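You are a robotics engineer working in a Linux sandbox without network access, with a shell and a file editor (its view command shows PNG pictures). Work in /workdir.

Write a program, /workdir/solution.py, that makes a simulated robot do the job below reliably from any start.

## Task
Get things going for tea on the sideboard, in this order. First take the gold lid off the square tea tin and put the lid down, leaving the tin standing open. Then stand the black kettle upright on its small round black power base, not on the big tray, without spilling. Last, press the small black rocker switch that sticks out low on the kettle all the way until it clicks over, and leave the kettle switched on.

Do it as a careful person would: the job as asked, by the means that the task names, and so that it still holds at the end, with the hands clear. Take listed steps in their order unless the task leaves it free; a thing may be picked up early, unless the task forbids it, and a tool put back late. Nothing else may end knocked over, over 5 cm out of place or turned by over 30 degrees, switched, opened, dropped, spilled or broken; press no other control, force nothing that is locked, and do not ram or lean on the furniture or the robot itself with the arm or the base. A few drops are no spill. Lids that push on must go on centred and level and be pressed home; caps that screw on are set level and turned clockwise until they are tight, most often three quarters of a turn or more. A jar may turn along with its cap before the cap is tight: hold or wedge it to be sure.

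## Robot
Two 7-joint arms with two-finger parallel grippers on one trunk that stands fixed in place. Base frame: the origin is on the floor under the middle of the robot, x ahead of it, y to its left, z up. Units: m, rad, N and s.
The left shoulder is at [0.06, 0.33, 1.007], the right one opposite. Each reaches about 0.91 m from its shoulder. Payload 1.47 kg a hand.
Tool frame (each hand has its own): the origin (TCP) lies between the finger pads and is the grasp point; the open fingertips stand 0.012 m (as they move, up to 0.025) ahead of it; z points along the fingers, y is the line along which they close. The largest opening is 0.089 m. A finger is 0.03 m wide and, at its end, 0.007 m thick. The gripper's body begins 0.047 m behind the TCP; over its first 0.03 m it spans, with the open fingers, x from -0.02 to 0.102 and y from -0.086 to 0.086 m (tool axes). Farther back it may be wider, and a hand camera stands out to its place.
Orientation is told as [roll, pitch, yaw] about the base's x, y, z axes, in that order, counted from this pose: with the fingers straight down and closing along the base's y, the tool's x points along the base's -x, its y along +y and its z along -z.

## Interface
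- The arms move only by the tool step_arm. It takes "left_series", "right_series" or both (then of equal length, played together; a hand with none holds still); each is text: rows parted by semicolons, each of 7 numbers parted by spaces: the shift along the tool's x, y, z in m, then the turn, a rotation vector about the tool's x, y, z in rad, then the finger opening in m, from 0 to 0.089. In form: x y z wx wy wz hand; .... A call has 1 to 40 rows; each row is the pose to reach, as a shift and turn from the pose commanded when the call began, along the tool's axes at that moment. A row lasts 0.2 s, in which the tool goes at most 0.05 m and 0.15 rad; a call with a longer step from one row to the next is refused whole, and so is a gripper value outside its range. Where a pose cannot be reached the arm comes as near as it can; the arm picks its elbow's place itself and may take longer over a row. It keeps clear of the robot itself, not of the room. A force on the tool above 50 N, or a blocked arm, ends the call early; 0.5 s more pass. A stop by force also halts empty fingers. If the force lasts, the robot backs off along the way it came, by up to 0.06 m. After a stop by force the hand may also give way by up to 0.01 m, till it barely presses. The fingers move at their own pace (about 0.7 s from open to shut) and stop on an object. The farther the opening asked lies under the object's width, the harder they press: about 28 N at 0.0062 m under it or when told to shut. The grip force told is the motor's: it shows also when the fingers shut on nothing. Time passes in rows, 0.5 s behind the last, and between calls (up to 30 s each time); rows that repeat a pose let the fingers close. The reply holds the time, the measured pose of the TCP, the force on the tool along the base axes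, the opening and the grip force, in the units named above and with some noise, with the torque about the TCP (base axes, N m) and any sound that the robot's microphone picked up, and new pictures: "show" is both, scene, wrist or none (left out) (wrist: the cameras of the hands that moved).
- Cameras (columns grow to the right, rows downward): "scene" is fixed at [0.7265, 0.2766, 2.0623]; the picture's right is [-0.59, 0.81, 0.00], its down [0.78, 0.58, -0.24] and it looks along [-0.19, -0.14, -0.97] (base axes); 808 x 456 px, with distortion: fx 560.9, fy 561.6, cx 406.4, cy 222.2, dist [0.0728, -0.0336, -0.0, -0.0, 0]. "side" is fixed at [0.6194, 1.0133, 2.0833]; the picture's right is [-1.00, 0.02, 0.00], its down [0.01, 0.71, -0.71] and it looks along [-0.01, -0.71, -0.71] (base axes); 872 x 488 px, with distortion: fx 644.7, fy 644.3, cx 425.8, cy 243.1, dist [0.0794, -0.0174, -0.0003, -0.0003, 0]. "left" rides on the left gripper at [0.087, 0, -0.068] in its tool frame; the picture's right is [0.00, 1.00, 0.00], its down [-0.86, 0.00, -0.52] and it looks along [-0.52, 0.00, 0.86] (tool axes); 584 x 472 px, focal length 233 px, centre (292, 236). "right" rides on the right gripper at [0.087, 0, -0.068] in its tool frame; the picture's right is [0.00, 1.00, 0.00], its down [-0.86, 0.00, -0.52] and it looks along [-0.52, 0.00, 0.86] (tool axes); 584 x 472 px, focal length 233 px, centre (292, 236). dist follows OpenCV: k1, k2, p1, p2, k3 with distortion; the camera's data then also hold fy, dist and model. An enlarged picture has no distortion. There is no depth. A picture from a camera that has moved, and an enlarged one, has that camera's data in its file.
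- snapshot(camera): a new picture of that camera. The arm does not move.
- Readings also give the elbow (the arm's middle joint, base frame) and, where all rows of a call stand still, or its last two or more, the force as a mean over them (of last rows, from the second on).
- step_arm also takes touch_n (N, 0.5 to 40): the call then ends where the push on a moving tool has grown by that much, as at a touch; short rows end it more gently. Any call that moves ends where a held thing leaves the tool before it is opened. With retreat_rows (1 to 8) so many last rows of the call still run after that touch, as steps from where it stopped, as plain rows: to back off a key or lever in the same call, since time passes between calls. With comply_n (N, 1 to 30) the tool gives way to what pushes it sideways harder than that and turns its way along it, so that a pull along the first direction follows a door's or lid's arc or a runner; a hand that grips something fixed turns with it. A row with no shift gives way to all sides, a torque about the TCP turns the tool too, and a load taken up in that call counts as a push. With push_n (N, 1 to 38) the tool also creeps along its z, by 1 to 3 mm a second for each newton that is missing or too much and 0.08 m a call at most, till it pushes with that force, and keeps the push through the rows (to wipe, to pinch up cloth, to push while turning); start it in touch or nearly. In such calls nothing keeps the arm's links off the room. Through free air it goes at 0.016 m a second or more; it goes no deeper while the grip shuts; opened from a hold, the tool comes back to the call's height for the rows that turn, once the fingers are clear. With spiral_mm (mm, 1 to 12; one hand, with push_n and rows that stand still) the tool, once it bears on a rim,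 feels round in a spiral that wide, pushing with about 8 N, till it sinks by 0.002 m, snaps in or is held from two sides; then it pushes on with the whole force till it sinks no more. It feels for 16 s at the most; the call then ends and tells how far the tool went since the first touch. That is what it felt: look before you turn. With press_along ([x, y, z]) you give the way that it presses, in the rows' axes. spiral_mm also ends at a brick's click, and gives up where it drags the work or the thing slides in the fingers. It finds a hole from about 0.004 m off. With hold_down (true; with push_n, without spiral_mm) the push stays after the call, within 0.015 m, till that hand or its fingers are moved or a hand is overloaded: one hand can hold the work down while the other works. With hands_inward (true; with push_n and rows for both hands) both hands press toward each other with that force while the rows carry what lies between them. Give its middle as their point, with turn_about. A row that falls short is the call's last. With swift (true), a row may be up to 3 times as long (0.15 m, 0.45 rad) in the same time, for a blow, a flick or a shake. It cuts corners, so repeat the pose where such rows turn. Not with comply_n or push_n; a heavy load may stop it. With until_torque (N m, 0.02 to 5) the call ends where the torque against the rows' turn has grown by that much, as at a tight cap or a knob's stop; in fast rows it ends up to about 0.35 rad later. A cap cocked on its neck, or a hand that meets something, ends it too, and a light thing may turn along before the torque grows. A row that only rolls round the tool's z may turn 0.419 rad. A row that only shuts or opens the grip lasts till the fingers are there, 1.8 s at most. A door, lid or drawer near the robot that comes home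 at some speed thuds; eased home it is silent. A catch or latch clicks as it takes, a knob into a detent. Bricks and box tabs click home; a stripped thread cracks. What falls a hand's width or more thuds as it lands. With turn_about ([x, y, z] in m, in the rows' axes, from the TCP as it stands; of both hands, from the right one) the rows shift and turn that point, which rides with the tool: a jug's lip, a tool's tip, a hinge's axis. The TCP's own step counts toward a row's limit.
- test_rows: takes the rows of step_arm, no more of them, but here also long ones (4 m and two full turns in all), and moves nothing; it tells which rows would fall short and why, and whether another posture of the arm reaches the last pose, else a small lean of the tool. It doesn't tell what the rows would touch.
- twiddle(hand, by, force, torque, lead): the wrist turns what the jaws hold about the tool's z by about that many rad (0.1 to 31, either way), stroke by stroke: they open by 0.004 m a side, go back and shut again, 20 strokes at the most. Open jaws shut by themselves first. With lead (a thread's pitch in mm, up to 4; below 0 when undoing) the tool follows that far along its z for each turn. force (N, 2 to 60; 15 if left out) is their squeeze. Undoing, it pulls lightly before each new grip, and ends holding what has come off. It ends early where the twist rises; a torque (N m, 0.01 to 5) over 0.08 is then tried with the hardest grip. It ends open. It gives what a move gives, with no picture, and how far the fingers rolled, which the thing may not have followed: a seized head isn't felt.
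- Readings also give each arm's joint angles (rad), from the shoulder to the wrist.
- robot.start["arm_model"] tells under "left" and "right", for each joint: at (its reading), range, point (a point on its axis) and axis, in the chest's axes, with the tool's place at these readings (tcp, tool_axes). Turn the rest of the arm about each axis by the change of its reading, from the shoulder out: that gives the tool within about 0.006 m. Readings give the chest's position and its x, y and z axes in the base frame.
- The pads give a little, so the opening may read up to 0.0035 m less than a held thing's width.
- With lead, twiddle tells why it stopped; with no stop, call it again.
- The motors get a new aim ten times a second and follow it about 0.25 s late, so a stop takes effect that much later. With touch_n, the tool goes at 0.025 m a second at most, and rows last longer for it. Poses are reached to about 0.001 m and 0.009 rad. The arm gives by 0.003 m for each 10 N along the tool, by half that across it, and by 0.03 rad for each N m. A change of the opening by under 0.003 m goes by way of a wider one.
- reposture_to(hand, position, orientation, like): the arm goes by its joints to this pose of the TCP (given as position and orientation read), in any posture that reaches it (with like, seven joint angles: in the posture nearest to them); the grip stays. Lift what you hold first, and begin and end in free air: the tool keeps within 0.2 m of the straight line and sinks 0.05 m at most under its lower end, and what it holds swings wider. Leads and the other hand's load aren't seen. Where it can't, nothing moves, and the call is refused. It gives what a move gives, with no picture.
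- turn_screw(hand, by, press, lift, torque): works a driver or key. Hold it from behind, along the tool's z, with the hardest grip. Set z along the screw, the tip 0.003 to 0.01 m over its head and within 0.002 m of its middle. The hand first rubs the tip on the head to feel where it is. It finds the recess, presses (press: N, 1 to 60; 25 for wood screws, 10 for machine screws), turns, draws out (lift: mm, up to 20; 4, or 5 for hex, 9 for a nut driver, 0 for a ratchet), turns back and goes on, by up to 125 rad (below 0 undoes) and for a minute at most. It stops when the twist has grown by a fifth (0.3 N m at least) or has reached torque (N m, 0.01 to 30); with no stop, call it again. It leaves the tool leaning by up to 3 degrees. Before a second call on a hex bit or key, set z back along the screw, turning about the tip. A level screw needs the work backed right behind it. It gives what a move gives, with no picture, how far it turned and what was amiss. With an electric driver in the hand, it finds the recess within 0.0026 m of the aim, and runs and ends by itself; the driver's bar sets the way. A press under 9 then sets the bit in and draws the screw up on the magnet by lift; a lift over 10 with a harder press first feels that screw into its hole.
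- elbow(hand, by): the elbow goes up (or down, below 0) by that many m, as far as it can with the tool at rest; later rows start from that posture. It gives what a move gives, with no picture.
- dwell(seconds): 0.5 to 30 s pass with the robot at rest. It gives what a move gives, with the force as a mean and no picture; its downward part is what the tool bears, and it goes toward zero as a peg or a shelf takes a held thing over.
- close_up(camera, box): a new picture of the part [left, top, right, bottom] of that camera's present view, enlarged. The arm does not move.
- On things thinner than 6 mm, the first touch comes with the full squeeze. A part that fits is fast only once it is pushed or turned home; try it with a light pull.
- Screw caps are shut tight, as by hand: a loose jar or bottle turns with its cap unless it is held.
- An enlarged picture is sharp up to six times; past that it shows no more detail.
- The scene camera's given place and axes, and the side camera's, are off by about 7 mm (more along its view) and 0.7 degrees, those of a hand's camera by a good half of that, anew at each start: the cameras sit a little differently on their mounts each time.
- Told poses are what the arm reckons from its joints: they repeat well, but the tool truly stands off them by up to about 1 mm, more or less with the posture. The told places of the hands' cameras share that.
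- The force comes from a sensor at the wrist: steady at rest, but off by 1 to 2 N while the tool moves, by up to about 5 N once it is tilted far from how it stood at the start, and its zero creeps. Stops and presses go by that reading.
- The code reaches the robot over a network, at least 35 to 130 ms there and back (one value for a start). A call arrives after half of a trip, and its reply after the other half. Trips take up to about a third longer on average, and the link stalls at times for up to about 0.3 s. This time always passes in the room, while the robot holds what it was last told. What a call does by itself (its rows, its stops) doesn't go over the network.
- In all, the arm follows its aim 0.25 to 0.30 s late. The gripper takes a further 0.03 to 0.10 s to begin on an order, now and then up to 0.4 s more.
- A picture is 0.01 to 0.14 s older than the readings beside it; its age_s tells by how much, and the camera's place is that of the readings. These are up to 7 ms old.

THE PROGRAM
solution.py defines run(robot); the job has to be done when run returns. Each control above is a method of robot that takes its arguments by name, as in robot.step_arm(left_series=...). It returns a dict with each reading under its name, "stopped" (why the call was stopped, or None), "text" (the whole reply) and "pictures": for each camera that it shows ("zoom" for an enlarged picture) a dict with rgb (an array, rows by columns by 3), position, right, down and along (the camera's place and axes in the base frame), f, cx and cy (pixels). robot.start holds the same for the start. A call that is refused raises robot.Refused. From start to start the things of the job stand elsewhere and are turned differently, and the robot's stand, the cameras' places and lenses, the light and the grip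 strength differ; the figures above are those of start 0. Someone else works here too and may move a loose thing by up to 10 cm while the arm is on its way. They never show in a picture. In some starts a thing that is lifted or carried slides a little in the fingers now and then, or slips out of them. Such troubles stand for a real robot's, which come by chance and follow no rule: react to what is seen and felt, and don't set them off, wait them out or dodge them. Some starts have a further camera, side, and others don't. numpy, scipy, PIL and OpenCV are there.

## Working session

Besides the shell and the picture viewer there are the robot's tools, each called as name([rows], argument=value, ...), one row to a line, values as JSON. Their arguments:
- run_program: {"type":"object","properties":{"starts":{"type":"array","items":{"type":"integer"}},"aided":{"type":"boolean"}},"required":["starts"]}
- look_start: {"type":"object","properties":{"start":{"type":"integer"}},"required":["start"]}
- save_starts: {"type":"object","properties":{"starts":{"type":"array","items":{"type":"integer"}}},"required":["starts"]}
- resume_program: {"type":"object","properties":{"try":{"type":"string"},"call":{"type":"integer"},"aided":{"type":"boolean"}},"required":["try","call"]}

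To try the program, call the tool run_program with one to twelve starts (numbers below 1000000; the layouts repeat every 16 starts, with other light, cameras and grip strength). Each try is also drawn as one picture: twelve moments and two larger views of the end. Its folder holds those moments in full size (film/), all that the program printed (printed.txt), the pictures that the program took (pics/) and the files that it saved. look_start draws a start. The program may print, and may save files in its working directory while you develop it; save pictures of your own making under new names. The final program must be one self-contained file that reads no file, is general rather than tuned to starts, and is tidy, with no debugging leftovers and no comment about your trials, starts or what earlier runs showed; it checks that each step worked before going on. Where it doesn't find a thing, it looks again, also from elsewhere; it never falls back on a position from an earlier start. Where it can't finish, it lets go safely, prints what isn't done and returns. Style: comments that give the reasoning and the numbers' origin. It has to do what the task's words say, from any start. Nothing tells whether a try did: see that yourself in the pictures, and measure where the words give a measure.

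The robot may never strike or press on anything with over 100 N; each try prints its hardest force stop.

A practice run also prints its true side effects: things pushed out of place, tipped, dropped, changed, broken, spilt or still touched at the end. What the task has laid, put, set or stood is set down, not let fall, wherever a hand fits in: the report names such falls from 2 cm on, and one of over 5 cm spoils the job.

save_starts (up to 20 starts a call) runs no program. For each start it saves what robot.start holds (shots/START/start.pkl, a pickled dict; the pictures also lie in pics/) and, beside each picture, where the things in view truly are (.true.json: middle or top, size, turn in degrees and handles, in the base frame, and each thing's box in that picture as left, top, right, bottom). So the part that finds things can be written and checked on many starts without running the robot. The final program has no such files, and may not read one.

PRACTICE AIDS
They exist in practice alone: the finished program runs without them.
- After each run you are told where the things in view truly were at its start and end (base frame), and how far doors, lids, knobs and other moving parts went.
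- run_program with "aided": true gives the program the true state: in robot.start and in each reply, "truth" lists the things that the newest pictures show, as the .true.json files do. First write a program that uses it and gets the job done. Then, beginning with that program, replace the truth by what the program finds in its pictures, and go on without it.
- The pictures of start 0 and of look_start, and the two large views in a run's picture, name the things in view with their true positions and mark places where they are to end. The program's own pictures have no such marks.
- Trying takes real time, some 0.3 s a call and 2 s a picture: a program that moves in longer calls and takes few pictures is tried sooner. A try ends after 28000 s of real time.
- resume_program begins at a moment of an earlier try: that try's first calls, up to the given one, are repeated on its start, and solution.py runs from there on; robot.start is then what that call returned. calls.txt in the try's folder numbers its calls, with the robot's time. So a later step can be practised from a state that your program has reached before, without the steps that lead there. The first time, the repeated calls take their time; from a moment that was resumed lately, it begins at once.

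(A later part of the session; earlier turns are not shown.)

```bash
cd /workdir/dev; cat p2b.py
```

```text
# How far a fit may stray from its first guess: along x, y, z, then about them.
ON_THE_LEVEL = np.array([0.02, 0.02, 1e-6, 1e-6, 1e-6, 0.3])
FREELY = np.array([0.02, 0.02, 0.02, 0.1, 0.1, 0.3])
UNTURNED = np.array([0.005, 0.005, 0.005, 1e-6, 1e-6, 1e-6])


def fit(views, shape, pose, freedom=ON_THE_LEVEL, reaches=(10, 6, 4, 3, 2, 2)):
    """Moves the shape until its outline lies on the pictures' edges (robust Gauss-Newton)."""
    tiny = 1e-5
    nudges = [shift(*way[:3]) @ turn(*way[3:]) for way in tiny * np.eye(6)]
    strayed = np.zeros(6)
    for reach in reaches:
        matrix, pull = np.diag(freedom ** -2), -strayed / freedom ** 2
        for view in views:
            points, normals = view.outline(shape, pose)
            pixels = view.project(apply(pose, points))
            offset, strength = view.edges(pixels, normals, reach)
            slope = np.array([((view.project(apply(pose @ nudge, points)) - pixels)
                               * normals).sum(1) for nudge in nudges]) / tiny
            weight = np.minimum(strength / EDGE, 1) ** 2 / (1 + (3 * offset / reach) ** 2)
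            matrix += (slope * weight) @ slope.T
            pull += (slope * weight) @ offset
        step = np.linalg.solve(matrix, pull)
        strayed += step
        pose = pose @ shift(*step[:3]) @ turn(*step[3:])
    return pose


def agreement(views, shape, pose, slack=1.5):
    """The share of the outline that lies on clear edges; a scrap of outline counts for less."""
    hits, count = 0, 5
    for view in views:
        points, normals = view.outline(shape, pose)
        offset, strength = view.edges(view.project(apply(pose, points)), normals, 4)
        hits += np.sum(np.minimum(strength / EDGE, 1) ** 2 * (abs(offset) < slack))
        count += len(points)
    return hits / count


def rims(views, shape, foot, yaws):
    """The four likeliest poses of the top rim of the shape's first part.

    Laid on the plane at the rim's height, all pictures show it at the same place and in
    its true size.  Edges are compared by their doubled direction, which has no sign.
    """
    rim = shape[0][-48:]
    field, looks = 0, 0.5
    for view in views:
        slope, sight = view.slope_from_above(foot + rim[0, 2], 0.5)
        doubled = (slope ** 2).sum(2)
        field, looks = field + sight * doubled / (abs(doubled) + EDGE ** 2), looks + sight
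    field = field / np.sqrt(looks)
    scores = []
    for yaw in yaws:
        stencil = np.zeros((101, 101), np.float32)
        corners = apply(turn(z=yaw), rim)[:, 1::-1] / CELL + 50
        cv2.fillConvexPoly(stencil, np.int32(np.round(corners)), 1)
        down, across = np.gradient(cv2.GaussianBlur(stencil, (0, 0), 1.5))
        stencil = (down + 1j * across) ** 2
        scores.append(cv2.filter2D(field.real, -1, stencil.real)
                      + cv2.filter2D(field.imag, -1, stencil.imag))
    best = np.max(scores, axis=0)
    peaks = np.argwhere(best == ndimage.maximum_filter(best, 21))
    peaks = sorted(map(tuple, peaks), key=lambda cell: -best[cell])[:4]
    return [standing(*GRID[cell], foot, yaws[np.argmax([score[cell] for score in scores])])
            for cell in peaks]


def search(views, shape, foot=TOP):
    """The pose, anywhere on the sideboard, in which the shape agrees best with the views."""
    square = shape is not KETTLE and shape is not BASE
    guesses = rims(views, shape, foot, np.radians(range(0, 90, 10)) if square else [0])
    if shape is KETTLE:
        guesses = [max((guess @ turn(z=yaw) for yaw in np.radians(range(0, 360, 8))),
                       key=lambda pose: agreement(views, shape, pose, slack=4))
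                   for guess in guesses[:2]]
    return max((fit(views, shape, guess) for guess in guesses),
               key=lambda pose: agreement(views, shape, pose))


def golden(view, pose):
    """Whether a lid's top shows at this pose: far yellower than wood, or white with glare."""
    pixels = view.project(apply(pose, turned((0.008, 0), (0.016, 0), (0.024, 0), (0.03, 0))))
    tone = pick(view.tone, pixels)
    return np.mean((tone[:, 2] > 0.9) | (tone[:, 0] > np.log(220))) > 0.7


def wood(view, grid=GRID):
    """Where the view shows bare wood: the cells near the top's commonest tone."""
    tone, sight = view.from_above(TOP, grid)
    tone = cv2.blur(tone, (3, 3))
    middle = (sight > 0) & (abs(grid - [0.72, 0.05]) < [0.14, 0.42]).all(2)
    alike = (abs(tone - np.median(tone[middle], axis=0)) < [0.55, 0.13, 0.08]).all(2)
    return ndimage.binary_opening(alike & (sight > 0), np.ones((5, 5)))


def bare(view):
    """Where nothing stands: the wood, with the glare and shade that blend into it."""
    slope, sight = view.slope_from_above(TOP, 1.2)
    smooth = (np.linalg.norm(slope, axis=2) < EDGE / 2) & (sight > 0)
    patches, _ = ndimage.label(ndimage.binary_erosion(smooth, np.ones((3, 3))))
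    wooden = np.bincount(patches.ravel(), wood(view).ravel())
    return ((wooden > 200) & (wooden > 0.4 * np.bincount(patches.ravel())))[patches] & (patches > 0)


def measure_mount(views):
    """How one hand's camera truly sits, from its views with the fingers wide open.

    The told mount is off by more than the 3.5 mm that the fingers have beside the lid.
    The fingers' outline gives the shift.  The turn about the TCP, which leaves them where
    they are, is the one that lays the wood grain of all views on top of each other.
    """
    mean = copy.copy(views[0])
    mean.tone = np.mean([view.tone for view in views], axis=0)
    tcp = np.mean([np.linalg.inv(view.told) @ view.hand for view in views], axis=0)
    mean.hand, hand = mean.told @ tcp, gripper(mean.width)
    mean.sight = 1 - mean.cover(hand[4:], mean.hand)
    seen = fit([mean], hand[:4], mean.hand, UNTURNED, (20, 20, 12, 8, 5, 3, 2, 2))

    def mount(spin):
        return tcp @ turn(*spin) @ np.linalg.inv(seen) @ mean.told

    grid = cv2.resize(GRID, None, fx=2, fy=2)
    floor = np.dstack([grid, np.full(grid.shape[:2], TOP)])
    grain = {}
    for view in views:
        view.remount(mount(np.zeros(3)))
        light = view.from_above(TOP, grid)[0][..., 0]
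        grain[view] = (cv2.GaussianBlur(light, (0, 0), 1) - cv2.GaussianBlur(light, (0, 0), 5),
                       ndimage.minimum_filter(wood(view, grid), 45, mode="constant"))
    pairs = []
    for one, other in itertools.combinations(views, 2):
        both = grain[one][1] & grain[other][1]
        places = []
        for i, j in 16 * np.argwhere(both[32:-32:16, 32:-32:16]) + 32:
            match = cv2.matchTemplate(grain[other][0][i - 26:i + 27, j - 26:j + 27],
                                      grain[one][0][i - 18:i + 19, j - 18:j + 19],
                                      cv2.TM_CCOEFF_NORMED)
            _, peak, _, (column, row) = cv2.minMaxLoc(match)
            if peak > 0.4:
                places.append([floor[i, j], floor[i + row - 8, j + column - 8]])
        pairs.append((one, other, np.reshape(places, (-1, 2, 3))))

    def relaid(view, places, spin):
        camera = view.told @ mount(spin)
        rays = apply(view.inverse, places) @ camera[:3, :3].T
        return camera[:3, 3] + rays * (TOP - camera[2, 3]) / rays[:, 2:]

    def misfit(spin):
        gaps = [relaid(one, places[:, 0], spin) - relaid(other, places[:, 1], spin)
                for one, other, places in pairs]
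        return np.r_[np.vstack(gaps).ravel() * 1000, spin / 0.005]

    return mount(least_squares(misfit, np.zeros(3), loss="cauchy", x_scale=0.001).x)


# ------------------------------------------------------------------- room for moving

def filled(shape, spacing=0.012):
    """Points all through a shape, for telling how near two things come."""
    clouds = []
    for part in shape:
        lattice = box(*[np.linspace(low, high, int((high - low) / spacing) + 2)
                        for low, high in zip(part.min(0), part.max(0))])
        faces = ConvexHull(part).equations
        clouds += [part, lattice[(lattice @ faces[:, :3].T + faces[:, 3] < 0.001).all(1)]]
    return np.vstack(clouds)


def hand_cloud(width):
    """The gripper with its body, its camera and the wrist, in the tool frame."""
    return np.vstack([
        filled(gripper(width)),
        filled([box([-0.057, 0.038], [-0.053, 0.053], [-0.125, -0.083]),
                box([0.03, 0.11], [-0.015, 0.015], [-0.10, -0.067]),
                turned((0.045, -0.125), (0.045, -0.30))], 0.02)])


def gap(obstacles, cloud, poses):
    """The least distance, up to 0.04, from the cloud at any of these poses to the obstacles."""
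    return min(0.04, *(obstacles.query(apply(pose, cloud), distance_upper_bound=0.04)[0].min()
                       for pose in poses))


class Thing:
    """A thing of the job, and where it was last seen."""

    def __init__(self, name, shape):
        self.name, self.shape, self.cloud, self.pose = name, shape, filled(shape), None

    def points(self):
        return apply(self.pose, self.cloud)


class Sideboard:
    """The edges of the top, and the room that the things outside the job take up on it."""

    def __init__(self, views, things):
        views = [view.without(*things) for view in views]

        # The robot faces the sideboard, so its edges are the long lines along the axes.
        slope = sum(view.slope_from_above(TOP, 1.2)[0] for view in views)
        xs, ys = GRID[:, 0, 0], GRID[0, :, 1]
        along = np.linalg.norm(slope.real.mean(1), axis=1)
        across = np.linalg.norm(slope.imag.mean(0), axis=1)
        self.front, self.back = xs[np.argmax(along * (xs < 0.7))], xs[np.argmax(along * (xs > 0.8))]
        self.end = ys[np.argmax(across * (ys < -0.3))]

        bares = [np.uint8(bare(view)) for view in views]
        taken = ~np.any(bares, axis=0) & (self.margin(GRID) > 0.015)
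        known = cKDTree(np.vstack([thing.points()[:, :2] for thing in things]))
        taken[taken] = known.query(GRID[taken])[0] > 0.035          # nearer, they hide the top
        patches, _ = ndimage.label(taken)
        taken &= np.bincount(patches.ravel())[patches] > 50         # under 2 cm^2 is grain
        feet = GRID[::3, ::3][taken[::3, ::3]]

        # Whatever stands there ends below any line of sight to bare wood, and below 0.17 m,
        # the height of the coffee jar.
        clouds = [filled([box([self.back, self.back + 0.01], [-0.6, 0.7], [TOP, TOP + 0.5])])]
        for height in np.arange(0.0, 0.175, 0.01):
            for view, seen in zip(views, bares):
                eye = view.pose[:3, 3]
                beyond = eye[:2] + (feet - eye[:2]) * (eye[2] - TOP) / (eye[2] - TOP - height)
                feet = feet[pick(seen, (beyond - GRID[0, 0])[:, ::-1] / CELL) == 0]
            clouds.append(np.c_[feet, np.full(len(feet), TOP + height)])
        self.clutter = np.vstack(clouds)

    def margin(self, places):
        """How far inside the top's edges these places lie."""
        x, y = places[..., 0], places[..., 1]
        return np.min([x - self.front, self.back - x, y - self.end], axis=0)
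```

```bash
cd /workdir/dev; cat p3.py; cat dbg.py; cat mk.sh ed.py
```

```text
# ------------------------------------------------------------------------------- arms

# Hands travel above the kettle's knob (0.25 m on the base), with their fingertips (0.025)
# and the 0.05 by which a change of posture may sink.
CRUISE = TOP + 0.33
BRISK, CALM, GENTLE, CREEP = 0.04, 0.012, 0.004, 0.001      # paces, in m a row of 0.2 s


class Linkage:
    """An arm's kinematics, for choosing grips that it can reach before it moves."""

    def __init__(self, start, side):
        model, chest = start["arm_model"][side], np.array(start["chest position"])
        self.zero, self.axes = np.array(model["at"]), np.array(model["axis"])
        self.points = np.array(model["point"]) + chest
        self.tcp = shift(*np.array(model["tcp"]) + chest)
        self.tcp[:3, :3] = Rotation.from_matrix(np.array(model["tool_axes"]).T).as_matrix()
        # Plans leave some range for corrections, and keep the elbow (straight at 0.42) bent.
        self.limits = np.array(model["range"]).T + [[0.12], [-0.12]]
        self.limits[0, 3] = 0.65
        self.shoulder = self.points[0]

    def forward(self, angles):
        """The tool's pose, and each joint's place and axis."""
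        pose, places, axes = np.eye(4), [], []
        for point, axis, angle in zip(self.points, self.axes, angles - self.zero):
            places.append(apply(pose, point))
            axes.append(pose[:3, :3] @ axis)
            pose = pose @ turn(*axis * angle)
            pose[:3, 3] = places[-1] - pose[:3, :3] @ point
        return pose @ self.tcp, np.array(places), np.array(axes)

    def solve(self, goal, angles):
        """Damped least squares from these angles; the third is drawn to 0, for a high elbow."""
        # The point 0.25 behind the TCP, by the wrist, gets no farther than 0.74 from the shoulder.
        if np.linalg.norm(apply(goal, [0, 0, -0.25]) - self.shoulder) > 0.74:
            return None
        for _ in range(30):
            pose, places, axes = self.forward(angles)
            spin = cv2.Rodrigues(goal[:3, :3] @ pose[:3, :3].T)[0].ravel()
            error = np.r_[(goal - pose)[:3, 3], 0.3 * spin, -0.03 * angles[2]]
            if np.linalg.norm(error[:6]) < 0.001:
                return angles
            slope = np.c_[np.cross(axes, pose[:3, 3] - places), 0.3 * axes, 0.03 * np.eye(7)[2]]
            step = np.linalg.solve(slope @ slope.T + 1e-4 * np.eye(7), slope @ error)
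            angles = np.clip(angles + step / max(1, abs(step).max() / 0.4), *self.limits)
        return None

    def postures(self, way):
        """Joint angles for as many of these poses in a row as one posture of the arm gets to."""
        x, y, _ = way[0][:3, 3] - self.shoulder
        longest = []
        for wrist in (0, 1, 0), (0, 1, 2), (0, 1, -2), (1.5, 1, -1), (-1.5, 1, 1), (0, -1, 0):
            angles, chain = np.array([np.arctan2(y, x) * self.axes[0, 2], 0, 0, 1.5, *wrist]), []
            for pose in way:
                angles = self.solve(pose, angles)
                if angles is None:
                    break
                chain.append(angles)
            else:
                return chain
            longest = max(longest, chain, key=len)
        return longest

    def reaches(self, *way):
        """Whether the hand can come down to the first pose and go on through the others."""
        return len(self.postures([self.above(way[0]), *way])) > len(way)

    def skeleton(self, angles):
        """Points along the arm from the shoulder to the wrist."""
        places = self.forward(angles)[1][[0, 2, 3, 4]]
        return np.linspace(places[:-1], places[1:], 8).reshape(-1, 3)

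    def above(self, pose):
        """The pose raised to cruising height, and drawn in since the reach is less up there."""
        rise = max(CRUISE - pose[2, 3], 0)
        inward = self.shoulder[:2] - pose[:2, 3]
        return shift(*0.9 * rise * inward, rise) @ pose


class Arm(Linkage):
    """One arm with its hand and camera, and their latest readings."""

    def __init__(self, robot, side):
        super().__init__(robot.start, side)
        self.robot, self.side = robot, side
        self.opening, self.mount, self.heard = OPEN, None, ""
        self.read(robot.start)
        self.pose = self.measured       # as commanded, which is what rows count from

    def read(self, reply):
        self.measured = shift(*reply[f"{self.side}_position"])
        spin = Rotation.from_euler("xyz", reply[f"{self.side}_orientation"])
        self.measured[:3, :3] = spin.as_matrix() @ np.diag([-1, 1, -1])
        self.load = -reply[f"{self.side}_wrist_force"][2]
        self.width = reply[f"{self.side}_gripper_width"]
        self.heard += str(reply.get("heard") or "")
        return reply

    def follow(self, poses, **options):
        """Plays the poses as rows; returns why that was stopped, if it was."""
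        for first in range(0, len(poses), 40):
            part = poses[first:first + 40]
            rows = [np.hstack([*difference(self.pose, pose), self.opening]) for pose in part]
            options[f"{self.side}_series"] = "; ".join(
                " ".join(f"{value:.5f}" for value in row) for row in rows)
            reply = self.read(self.robot.step_arm(**options))
            short = "out of reach" in reply["text"]
            self.pose = self.measured if reply["stopped"] or short else part[-1]
            if reply["stopped"] or np.linalg.norm((self.pose - part[-1])[:3, 3]) > 0.004:
                return reply["stopped"] or f"the {self.side} hand fell short of its goal"
        return None

    def move(self, *goals, pace=BRISK, **options):
        """Goes through the goals in straight lines, expecting to meet nothing."""
        stopped = self.follow(path([self.pose, *goals], pace), **options)
        if stopped:
            raise Setback(stopped)

    def feel_down(self, depth, force, pace=CREEP):
        """Sinks by up to depth; true if it met that force on the way."""
        return bool(self.follow(path([self.pose, shift(z=-depth) @ self.pose], pace), touch_n=force))

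    def grip(self, opening):
        """Opens or shuts the fingers; returns the width at which they stop."""
        self.opening = opening
        self.follow([self.pose] * 3)
        return self.width

    def settle(self, seconds=0.5):
        """Rests; returns the downward force at the wrist, which is steady only then."""
        self.read(self.robot.dwell(seconds=seconds))
        return self.load

    def withdraw(self):
        """Draws the fingers out from what is between them and rises to cruising height."""
        if self.pose[2, 3] < CRUISE - 0.015:
            sideways = self.pose[2, 2] > -0.75
            clear = self.pose @ shift(z=-0.09) if sideways else shift(z=0.07) @ self.pose
            self.follow(path([self.pose, clear], CALM) + path([clear, self.above(clear)], BRISK))

    def travel(self, *way):
        """Goes over everything to the first pose, in a posture that suits the whole way."""
        self.withdraw()
        entry = self.above(way[0])
        postures = self.postures([entry] + path([entry, *way], 0.1))
        if not postures:
            raise Setback(f"the {self.side} hand cannot reach {way[-1][:3, 3].round(2)}")
        spin = Rotation.from_matrix(entry[:3, :3] @ np.diag([-1, 1, -1]))
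        reply = self.read(self.robot.reposture_to(
            hand=self.side, position=entry[:3, 3].tolist(),
            orientation=spin.as_euler("xyz").tolist(), like=postures[0].tolist()))
        self.pose = self.measured if reply["stopped"] else entry
        if reply["stopped"]:
            raise Setback(reply["stopped"])
        self.move(way[0])

    def look(self):
        """A picture from the hand, once it has come to rest."""
        self.settle()
        picture = self.robot.snapshot(camera=self.side)["pictures"][self.side]
        view = View(picture, self.measured, self.width)
        if self.mount is not None:
            view.remount(self.mount)
        return view


# ---- development log
import pickle, time
np.set_printoptions(precision=1, suppress=True, linewidth=200)
import builtins
_lf=open('log.txt','w')
def print(*a):
    builtins.print(*a,file=_lf,flush=True)
    if str(a[0])[0] not in ' >=':builtins.print(*a)
LOG = dict(views=[], truth={}, t=0, n=0)
def _kt(T):
    M=[];W=[];c,s=np.cos(-np.pi/3),np.sin(-np.pi/3)
    for n,k,m in[('kettle','centre',[0.0313,0,0.098]),('kettle','handles',[0.125,0,0.113]),('kettle switch','pivot',[0.072*c,0.072*s,0.022]),('kettle lid','pivot',[0.0615,0,0.199]),('kettle lid','handles',[-0.013,0,0.222])]:
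        if n in T:M.append(m);W.append(np.ravel(T[n][k]))
    if len(M)<4:return None
    M=np.array(M);W=np.array(W);P=np.eye(4);P[:3,:3]=Rotation.align_vectors(W-W.mean(0),M-M.mean(0))[0].as_matrix();P[:3,3]=W.mean(0)-P[:3,:3]@M.mean(0);return P
def _ps(p):return 'None' if p is None else '%s %s'%(p[:3,3]*1000,Rotation.from_matrix(p[:3,:3]).as_euler('xyz',degrees=True))
_read=Arm.read
def read(s,r):
    _read(s,r);LOG['t']=r['clock'];LOG['n']+=r is not s.robot.start
    if 'truth' in r and r.get('pictures'):LOG['truth']={t['name']:t for t in r['truth'] if not(t['name']=='lid' and t['size'][2]>0.022)}
    x={k:v for k,v in r.items() if k not in s.robot.start and k!='truth' and 'allow' not in k and 'mean' not in k and 'stopped' not in k and 'so far' not in k}
    print('  #%d %s %.1f %s F%s M%s w%.4f %s %s'%(LOG['n'],s.side[0],r['clock'],s.measured[:3,3]*1000,np.array(r[s.side+'_wrist_force']),r[s.side+'_moment'],s.width,(r.get('stopped') or '')[:110],x or ''))
    return r
Arm.read=read
_look=Arm.look
def look(s):
    v=_look(s);LOG['n']+=1;LOG['views'].append(dict(side=s.side,n=LOG['n'],hand=v.hand,width=v.width,truth=LOG['truth']));return v
Arm.look=look
def _wrap(name):
    f=getattr(Job,name)
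    def g(s,*a,**k):
        LOG['job']=s;t0=time.process_time()
        if name!='locate':print('>',name,LOG['t'])
        try:r=f(s,*a,**k)
        finally:
            if name=='locate' and a[0].pose is not None:print('= locate',a[0].name,_ps(a[0].pose),'%.2f'%agreement(a[1],a[0].shape,a[0].pose))
        if name in('kettle_in_hand','check_seat'):print('= kettle',_ps(s.kettle.pose),'true',_ps(_kt(LOG['truth'])),['%.2f'%agreement([v],KETTLE,s.kettle.pose) for v in r[1]] if name=='kettle_in_hand' else '')
        return r
    setattr(Job,name,g)
for _n in 'locate survey open_tin grip_lid shift_tin check_tin turn_kettle kettle_in_hand seat_kettle check_seat switch_on let_go clear_cord put_lid_down put_tin_back lift_kettle'.split():
    if hasattr(Job,_n):_wrap(_n)
_run=run
def run(robot):
    snap=robot.snapshot
    def snapshot(**k):
        r=snap(**k)
        if 'truth' in r:LOG['truth']={t['name']:t for t in r['truth'] if not(t['name']=='lid' and t['size'][2]>0.022)}
        return r
    robot.snapshot=snapshot
    try:_run(robot)
    finally:
        J=LOG['job'];pickle.dump(dict(views=LOG['views'],mount={a.side:a.mount for a in(J.left,J.right)}),open('log.pkl','wb'));print('END',LOG['t'],LOG['n'],'cpu',time.process_time())
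#!/bin/bash
cd /workdir/dev; cat p1.py p2.py p2b.py p3.py p4.py $@ > ../solution.py; python3 -m py_compile ../solution.py; wc -l ../solution.py
def sub(f,*pairs):
    f='/workdir/dev/'+f;s=open(f).read()
    for a,b in pairs:
        assert s.count(a)==1,(f,a,s.count(a));s=s.replace(a,b)
    open(f,'w').write(s)
def between(f,a,b,new):
    f='/workdir/dev/'+f;s=open(f).read();i=s.index(a);j=s.index(b,i) if b else len(s)
    open(f,'w').write(s[:i]+new+s[j:])
```

```bash
cd /workdir/dev; head -c 29000 p4.py
```

```text
# ---------------------------------------------------------------------------- the job

FOUND = 0.56            # a thing agrees with its outline by about 0.8, anything else by under 0.5

# Lookouts (x, y, z, heading, lean) along the sideboard.  Their headings differ widely, so
# that a turned camera mount shows, and what one view hides the next one sees.
LOOKOUTS = {
    "left": [(0.50, 0.30, 1.17, 0.0, 1.1), (0.60, 0.08, 1.17, 0.7, 0.6),
             (0.66, 0.27, 1.20, 0.0, 0.45), (0.57, 0.58, 1.17, -0.9, 0.85)],
    "right": [(0.50, -0.25, 1.17, 0.0, 1.1), (0.59, -0.07, 1.17, -0.6, 0.6),
              (0.66, -0.20, 1.20, 0.0, 0.45), (0.62, -0.40, 1.17, 0.9, 0.6)]}
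RESTS = {"left": tool(0.45, 0.45, 1.2, 0, 0.4), "right": tool(0.45, -0.35, 1.2, 0, 0.4)}

# Grips, in the frame of the thing that is gripped.
TIN_TOP = 0.113         # from above, the fingertips then end at the lid's lower edge
TIN_HOLD = tool(-0.012, 0, 0.065, 0, 1.35)      # below the lid; palm and wrist stay clear
# The kettle's 1 N m is too much for a pinch.  So the fingers reach through the handle and
# shut under its top bar, while the palm bears on its bend.
WRAP = tool(0.092, 0, 0.144, np.pi, 0.5)
HANDLE_OPENING = 0.05
# A pinch on the top bar does for turning it: leaning either way along the bar and across.
PINCHES = [shift(0.098, 0, 0.181) @ turn(x=tilt) @ tool(0, 0, 0.011, heading, lean)
           for tilt in (0, 0.45, -0.45)
           for heading, lean in ((np.pi, 0.4), (np.pi, 0), (0, 0), (0, 0.45))]
# The lower corner of the shut fingertips, on the outer half of the paddle.
PRESS = SWITCH @ tool(0.1165, 0, 0.026, np.pi, 0.8) @ shift(0.013, 0, -0.024)


def raised(pose, height):
    return shift(z=height) @ pose


def tin_grip(tin, lean=0.0, heading=0.0):
    return tin @ tool(0, 0, TIN_TOP, heading, lean)


class Job:
    """The three steps, and what is known of the sideboard."""

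    def __init__(self, robot):
        self.left, self.right = Arm(robot, "left"), Arm(robot, "right")
        self.tin, self.lid = Thing("tin", SHUT_TIN), Thing("lid", LID)
        self.kettle, self.base = Thing("kettle", KETTLE), Thing("base", BASE)
        self.wide_hand, self.narrow_hand = hand_cloud(OPEN), hand_cloud(HANDLE_OPENING)
        self.board = None

    # -------------------------------------------------------------------- looking

    def things(self, *but):
        """The things whose places are known, but for these."""
        return [thing for thing in (self.tin, self.lid, self.kettle, self.base)
                if thing.pose is not None and thing not in but]

    def obstacles(self, *but):
        return cKDTree(np.vstack([self.board.clutter]
                                 + [thing.points() for thing in self.things(*but)]))

    def locate(self, thing, views, foot=TOP):
        """Finds a thing anew, wherever it now stands."""
        poses = [search(views, thing.shape, foot)]
        if thing.pose is not None:
            poses.append(fit(views, thing.shape, standing(*thing.pose[:2, 3], foot,
                                                          yaw_of(thing.pose))))
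        pose = max(poses, key=lambda pose: agreement(views, thing.shape, pose))
        if agreement(views, thing.shape, pose) < FOUND:
            raise Setback(f"the {thing.name} is not in sight")
        thing.pose = pose

    def survey(self, attempt):
        """Looks the whole sideboard over; each further attempt looks from other places."""
        aside = shift(-0.03 * (attempt % 3), 0.04 * (attempt % 2))
        views = []
        for arm in self.left, self.right:
            arm.grip(OPEN)
            own = []
            for lookout in LOOKOUTS[arm.side]:
                arm.travel(aside @ tool(*lookout))
                own.append(arm.look())
            if arm.mount is None:
                arm.mount = measure_mount(own)
                for view in own:
                    view.remount(arm.mount)
            views += own
        self.locate(self.kettle, views)
        past_kettle = [view.without(self.kettle) for view in views]
        self.locate(self.tin, past_kettle)
        self.locate(self.base, past_kettle)
        self.board = Sideboard(views, self.things())

    def come_over(self, arm, thing, grip, height, *onward):
        """Hovers over a planned grip and looks again; returns the grip, set right."""
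        before = thing.pose
        arm.travel(raised(grip, height), grip, *onward)
        self.locate(thing, [arm.look()], before[2, 3])
        if thing is not self.kettle:
            spin = yaw_of(thing.pose) - yaw_of(before)
            thing.pose = thing.pose @ turn(z=wrapped(spin, np.pi / 2) - spin)
        if apart(thing.pose, before) > 0.01 or abs(difference(before, thing.pose)[1][2]) > 0.1:
            raise Setback(f"the {thing.name} has been moved")
        return thing.pose @ np.linalg.inv(before) @ grip

    # -------------------------------------------------------------------- the tin

    def plan_opening(self):
        """Where both hands get at the tin, and the left hand's grip for taking it there.

        The lid holds with twice the tin's weight, so the right hand has to hold the tin,
        square to a side of it.  The tin is shifted and turned as little as allows that.
        """
        tin, obstacles = self.tin.pose, self.obstacles(self.tin)
        steps = np.arange(-0.14, 0.141, 0.02)
        headings = np.r_[yaw_of(tin) % (np.pi / 2), np.radians(range(0, 70, 8))]
        options = sorted(itertools.product(steps, steps, headings), key=lambda option: np.hypot(
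            np.hypot(*option[:2]), 0.1 * wrapped(option[2] - yaw_of(tin), np.pi / 2)))
        for x, y, heading in options:
            work = standing(tin[0, 3] + x, tin[1, 3] + y, TOP, heading)
            home = standing(*tin[:3, 3], heading - wrapped(heading - yaw_of(tin), np.pi / 2))
            if self.board.margin(work[:3, 3]) < 0.055 or not self.fits_both_hands(work, obstacles):
                continue
            room = min(0.015, gap(obstacles, self.tin.cloud, [home]) - 0.002)
            if gap(obstacles, self.tin.cloud, path([home, work], 0.015)) < room:
                continue
            for lean, quarter in itertools.product((0, 0.45, 0.7), (0, -np.pi / 2)):
                way = [tin_grip(pose, lean, quarter) for pose in (raised(home, 0.06), home, work)]
                if gap(obstacles, self.wide_hand, way) > 0.008 and self.left.reaches(*way):
                    return work, way[1], way[2]
        raise Setback("there is no room for both hands at the tin")

    def fits_both_hands(self, tin, obstacles):
        hold = tin @ TIN_HOLD
        before = hold @ shift(z=-0.09)
        upper = self.left.postures([raised(tin_grip(tin), 0.07), tin_grip(tin)])
        way = path([self.right.above(before), before, hold], 0.07)
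        if len(upper) < 2 or gap(obstacles, self.wide_hand, [tin_grip(tin)] + way) < 0.015:
            return False
        lower = self.right.postures(way)
        # The robot keeps its arms' middle lines 0.2 m apart.
        other = cKDTree(self.left.skeleton(upper[1]))
        return len(lower) == len(way) and all(
            other.query(self.right.skeleton(angles))[0].min() > 0.23 for angles in lower)

    def grip_lid(self, grip):
        grip = self.come_over(self.left, self.tin, grip, 0.06)
        self.left.move(raised(grip, 0.025), pace=CALM)
        self.left.move(grip, pace=GENTLE, touch_n=5)
        if not 0.077 < self.left.grip(0) < 0.086:
            raise Setback(f"the fingers shut to {self.left.width:.3f} m, not on the lid")

    def shift_tin(self, work, grip):
        """Carries the tin by its lid, just 4 mm up in case the lid comes off."""
        left = self.left
        if apart(left.pose, grip) > 0.005 or abs(difference(left.pose, grip)[1]).max() > 0.05:
            left.move(raised(left.pose, 0.004), pace=GENTLE)
            left.move(raised(grip, 0.004), pace=CALM)
            left.move(grip, pace=CREEP)
        self.tin.pose = left.pose @ np.linalg.inv(grip) @ work
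        self.tin.pose = standing(*self.tin.pose[:2, 3], TOP, yaw_of(self.tin.pose))

    def plan_lid_place(self, tin):
        """The nearest bare place for the lid that is out of the kettle's way."""
        obstacles = cKDTree(np.vstack([self.obstacles(self.tin, self.lid).data,
                                       apply(tin, self.tin.cloud)]))
        places = GRID[::5, ::5].reshape(-1, 2)
        places = places[self.board.margin(places) > 0.06]
        room = obstacles.query(np.c_[places, np.full(len(places), TOP)])[0]
        # A turning kettle sweeps 0.14 m round, and the lid's corners are 0.05 m out.
        crowding = np.maximum(0.23 - np.linalg.norm(places - self.kettle.pose[:2, 3], axis=1), 0)
        cost = (np.linalg.norm(places - tin[:2, 3], axis=1) + 10 * crowding
                + 3 * np.maximum(0.085 - room, 0) + (places[:, 1] < self.kettle.pose[1, 3]))
        for x, y in places[room > 0.062][np.argsort(cost[room > 0.062])[:100]]:
            for spin in 0, -0.5, 0.5, -1, -1.5:
                lid = standing(x, y, TOP, yaw_of(tin) + spin)
                down = tin_grip(raised(lid, -LID_SEAT))
                way = path([raised(tin_grip(tin), 0.04), raised(down, LID_SEAT + 0.04), down], 0.04)
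                if gap(obstacles, self.wide_hand, way) > 0.012 and self.left.reaches(*way):
                    return lid
        raise Setback("there is no bare place for the lid")

    def open_tin(self):
        left, right = self.left, self.right
        work, grip, grip_at_work = self.plan_opening()
        lid = self.plan_lid_place(work)
        self.grip_lid(grip)
        self.shift_tin(work, grip_at_work)
        if not np.allclose(grip_at_work, tin_grip(work)):
            # Only an upright hand leaves room for the other one's camera.
            left.grip(OPEN)
            self.grip_lid(tin_grip(self.tin.pose))

        hold = standing(*left.pose[:2, 3], TOP, yaw_of(left.pose)) @ TIN_HOLD
        right.travel(hold @ shift(z=-0.09), hold)
        right.move(hold, pace=GENTLE, touch_n=6)
        if not 0.068 < right.grip(0) < 0.078:
            raise Setback(f"the fingers shut to {right.width:.3f} m, not on the tin")
        left.move(raised(left.pose, 0.04), pace=GENTLE)
        right.grip(OPEN)
        right.withdraw()
        right.move(shift(y=-0.15) @ right.pose)

        down = tin_grip(raised(lid, -LID_SEAT))
        left.move(raised(down, LID_SEAT + 0.04), raised(down, 0.02), pace=2 * CALM)
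        if not left.feel_down(0.03, 3, 2 * CREEP) or abs(left.pose[2, 3] - down[2, 3]) > 0.008:
            raise Setback("the lid did not come down on the sideboard")
        left.grip(OPEN)
        self.lid.pose = lid
        left.withdraw()
        self.check_tin()

    def check_tin(self):
        """Looks down on tin and lid: the one stands without gold on top, the other lies flat."""
        x, y = (self.tin.pose + self.lid.pose)[:2, 3] / 2
        self.left.travel(tool(x - 0.06, y, CRUISE, 0, 0.55))
        view = self.left.look()
        self.locate(self.tin, [view.without(self.kettle)])
        if golden(view, raised(self.tin.pose, TIN_TOP)):
            raise Setback("the lid is still on the tin")
        self.locate(self.lid, [view.without(self.kettle, self.tin)])
        if not golden(view, raised(self.lid.pose, TIN_TOP - LID_SEAT)):
            raise Setback("the lid is not where it was put")

    # ----------------------------------------------------------------- the kettle

    def plan_carry(self):
        """The kettle's poses on the roomiest way to over its base; none if it is out of reach."""
        start, base = self.kettle.pose, self.base.pose
        if not self.right.reaches(raised(start @ WRAP, 0.1), start @ WRAP):
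            return None
        obstacles, plans = self.obstacles(self.kettle, self.base), []
        # With the handle at about 210 degrees, both it and the switch face the robot.
        for rank, (yaw, bulge) in enumerate(itertools.product((210, 195, 180, 225), (0, 0.05))):
            way = []
            spin = wrapped(np.radians(yaw) - yaw_of(start))
            for part in np.linspace(0, 1, 12):
                x, y = start[:2, 3] + part * (base - start)[:2, 3]
                pose = standing(x - bulge * np.sin(part * np.pi), y, TOP, yaw_of(start) + part * spin)
                # Low, so that nothing is spilt should it slip, and higher only over the rim.
                way.append(raised(pose, np.interp(apart(pose, base), [0.2, 0.24], [0.035, 0.016])))
            grips = [pose @ WRAP for pose in way]
            if self.right.reaches(*grips[::2], grips[-1], raised(grips[-1], 0.06)):
                room = min(gap(obstacles, self.kettle.cloud, way[1:]),
                           gap(obstacles, self.narrow_hand, grips))
                plans.append((min(room, 0.03) - 0.0005 * rank, way))
        return max(plans, key=lambda plan: plan[0])[1] if plans else None

    def plan_turn(self):
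        """The hand, pinch and angle that bring the handle nearest to facing the right shoulder."""
        start, obstacles = self.kettle.pose, self.obstacles(self.kettle)
        x, y, _ = self.right.shoulder - start[:3, 3]
        room = min(0.008, gap(obstacles, self.kettle.cloud, [start]) - 0.002)
        plans = []
        for sense in 1, -1:
            needed = sense * (np.arctan2(y, x) - yaw_of(start)) % (2 * np.pi) - 0.3
            angles = list(itertools.takewhile(
                lambda angle: gap(obstacles, self.kettle.cloud, [start @ turn(z=angle)]) > room,
                sense * np.arange(0, needed, 0.15)))
            for arm, (rank, pinch) in itertools.product((self.right, self.left), enumerate(PINCHES)):
                hover = raised(start @ pinch, 0.08)
                grips = [start @ turn(z=angle) @ pinch for angle in angles]
                count = len(arm.postures([arm.above(hover), hover] + grips)) - 2
                if count > 1 and gap(obstacles, self.narrow_hand, grips[:count]) > 0.012:
                    angle = angles[count - 1]
                    plans.append((needed - 0.7 * abs(angle) + 0.003 * rank, arm, pinch, angle))
        if not plans:
            raise Setback("neither hand gets at the kettle's handle")
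        return min(plans, key=lambda plan: plan[0])[1:]

    def turn_kettle(self):
        """Turns the kettle on the spot by its handle."""
        arm, pinch, angle = self.plan_turn()
        for hand in self.left, self.right:
            hand.travel(RESTS[hand.side])
        arm.grip(HANDLE_OPENING)
        grip = self.kettle.pose @ pinch
        last = self.kettle.pose @ turn(z=angle) @ pinch
        grip = self.come_over(arm, self.kettle, grip, 0.08, last)
        arm.move(grip @ shift(z=-0.045), pace=CALM)
        arm.move(grip, pace=GENTLE, touch_n=6)
        if not 0.016 < arm.grip(0) < 0.028:
            raise Setback(f"the fingers shut to {arm.width:.3f} m, not on the handle")
        arc = path([self.kettle.pose, self.kettle.pose @ turn(z=angle)], CALM)
        arm.move(*[pose @ pinch for pose in arc])
        arm.grip(HANDLE_OPENING)
        self.kettle.pose = arc[-1]
        arm.move(arm.pose @ shift(z=-0.045), pace=CALM)
        arm.travel(RESTS[arm.side])
        self.locate(self.kettle, [self.look_down_on(self.kettle.pose)])

    def look_down_on(self, pose):
        """A view from the right hand, which comes from its shoulder's side."""
        x, y, _ = pose[:3, 3] - self.right.shoulder
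        spot = standing(*pose[:2, 3], CRUISE, np.arctan2(y, x))
        self.right.travel(spot @ tool(-0.12, 0, 0, 0, 0.7))
        return self.right.look()

    def watch(self, pose):
        """Has the left hand look at a place from the side, clear of the right hand."""
        x, y = pose[:2, 3]
        spot = np.array([min(x, 0.62), y + 0.3])
        heading = np.arctan2(y - spot[1], x - spot[0])
        self.left.travel(tool(*spot, CRUISE, heading, 1.15))

    def kettle_in_hand(self, held):
        """Measures from both hands how the kettle hangs; returns its pose in the tool frame."""
        views = [self.left.look(), self.right.look()]
        # It gives by nodding about the line between the fingertips.
        guesses = [self.right.pose @ turn(y=nod) @ held for nod in np.arange(-0.12, 0.121, 0.04)]
        pose = max((fit(views, KETTLE, guess, FREELY, (16, 10, 6, 4, 3, 2, 2)) for guess in guesses),
                   key=lambda pose: agreement(views, KETTLE, pose))
        if agreement(views, KETTLE, pose) < 0.4:
            raise Setback("the kettle does not hang in the hand as it should")
        self.kettle.pose = pose
        return np.linalg.inv(self.right.pose) @ pose, views

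    def seat_kettle(self):
        right = self.right
        for _ in range(4):
            way = self.plan_carry()
            if way:
                break
            self.turn_kettle()
        else:
            raise Setback("the handle does not come within reach")

        self.watch(self.kettle.pose)
        right.grip(HANDLE_OPENING)
        grip = self.come_over(right, self.kettle, self.kettle.pose @ WRAP, 0.1, way[-1] @ WRAP)
        right.move(raised(grip, 0.075), pace=CALM)
        right.move(raised(grip, 0.012), pace=GENTLE, touch_n=6)
        empty = right.load
        if not right.feel_down(0.02, 3):
            raise Setback("the palm did not meet the handle")
        right.move(raised(right.pose, 0.001))
        if not 0.008 < right.grip(0) < 0.019:
            raise Setback(f"the fingers shut to {right.width:.3f} m, not round the handle")

        held = np.linalg.inv(right.pose) @ self.kettle.pose
        # The grip gives by about 0.09 rad under the load; the wrist turns up by as much.
        right.move(raised(right.pose, 0.025) @ turn(y=0.09), pace=GENTLE)
        held, _ = self.kettle_in_hand(turn(y=-0.09) @ held)
        if right.load - empty < 8:
            raise Setback("the kettle's weight is not on the hand")
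        right.move(*[pose @ np.linalg.inv(held) for pose in way], pace=CALM)

        self.watch(self.base.pose)
        for _ in range(4):
            held, views = self.kettle_in_hand(held)
            self.locate(self.base, [view.without(self.kettle) for view in views])
            over = standing(*self.base.pose[:2, 3], TOP + 0.032, yaw_of(way[-1]))
            near = apart(self.kettle.pose, over) < 0.006 and tilt_of(self.kettle.pose) < 0.03
            right.move(over @ np.linalg.inv(held), pace=GENTLE)
            if near:
                break
        else:
            raise Setback("the kettle does not stay over its base")
        if not right.feel_down(0.03, 9):
            raise Setback("the kettle did not meet its base")
        self.kettle.pose = right.pose @ held
        right.grip(HANDLE_OPENING)
        right.move(raised(right.pose, 0.09), pace=CALM)
        self.check_seat()

    def check_seat(self):
        """Sees from both hands that the kettle stands upright, down in the base's recess."""
        views = [self.left.look(), self.right.look()]
        self.locate(self.kettle, views, TOP + BASE_FLOOR)
        self.locate(self.base, [view.without(self.kettle) for view in views])
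        pose = self.kettle.pose = fit(views, KETTLE, self.kettle.pose, FREELY)
        # With its edge on the rim it would lean by 0.045 rad and be 0.008 m off centre.
        if tilt_of(pose) > 0.03 or apart(pose, self.base.pose) > 0.008:
            raise Setback(f"the kettle leans by {tilt_of(pose):.2f} rad, "
                          f"{apart(pose, self.base.pose):.3f} m off the base's middle")

    # ----------------------------------------------------------------- the switch

    def switch_on(self):
        right = self.right
        self.left.travel(RESTS["left"])
        press = self.kettle.pose @ PRESS
        before = raised(press, 0.03) @ shift(z=-0.08)
        right.withdraw()
        right.grip(0)
        right.travel(before, press)
        right.move(raised(press, 0.03), pace=CALM)
        right.move(raised(press, 0.008), pace=GENTLE, touch_n=5)
        right.heard = ""
        right.feel_down(0.028, 6)
        right.move(raised(press, 0.03), before, pace=CALM)
        right.look()
        # It clicks once as it goes over, and again if it springs back.
        if right.heard.count("click") != 1:
            raise Setback(f"the switch clicked {right.heard.count('click')} times")
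        right.travel(RESTS["right"])

    def let_go(self):
        """Sets down what is held, and takes both hands out of the way."""
        for arm in self.right, self.left:
            if arm.opening == 0 and arm.width > 0.005:
                arm.feel_down(0.15, 4, 2 * CREEP)
            arm.grip(OPEN if arm.width > 0.055 else HANDLE_OPENING)
            arm.travel(RESTS[arm.side])


def run(robot):
    job = Job(robot)
    steps = [("open the tea tin", job.open_tin),
             ("stand the kettle on its base", job.seat_kettle),
             ("switch the kettle on", job.switch_on)]
    for attempt in range(2):
        try:
            job.survey(attempt)
            while steps:
                steps[0][1]()
                print("Done:", steps.pop(0)[0])
            return
        except (Setback, robot.Refused) as trouble:
            print(f"Trying to {steps[0][0]}: {trouble}")
            job.let_go()
    print("Not done:", "; ".join(name for name, _ in steps))
```

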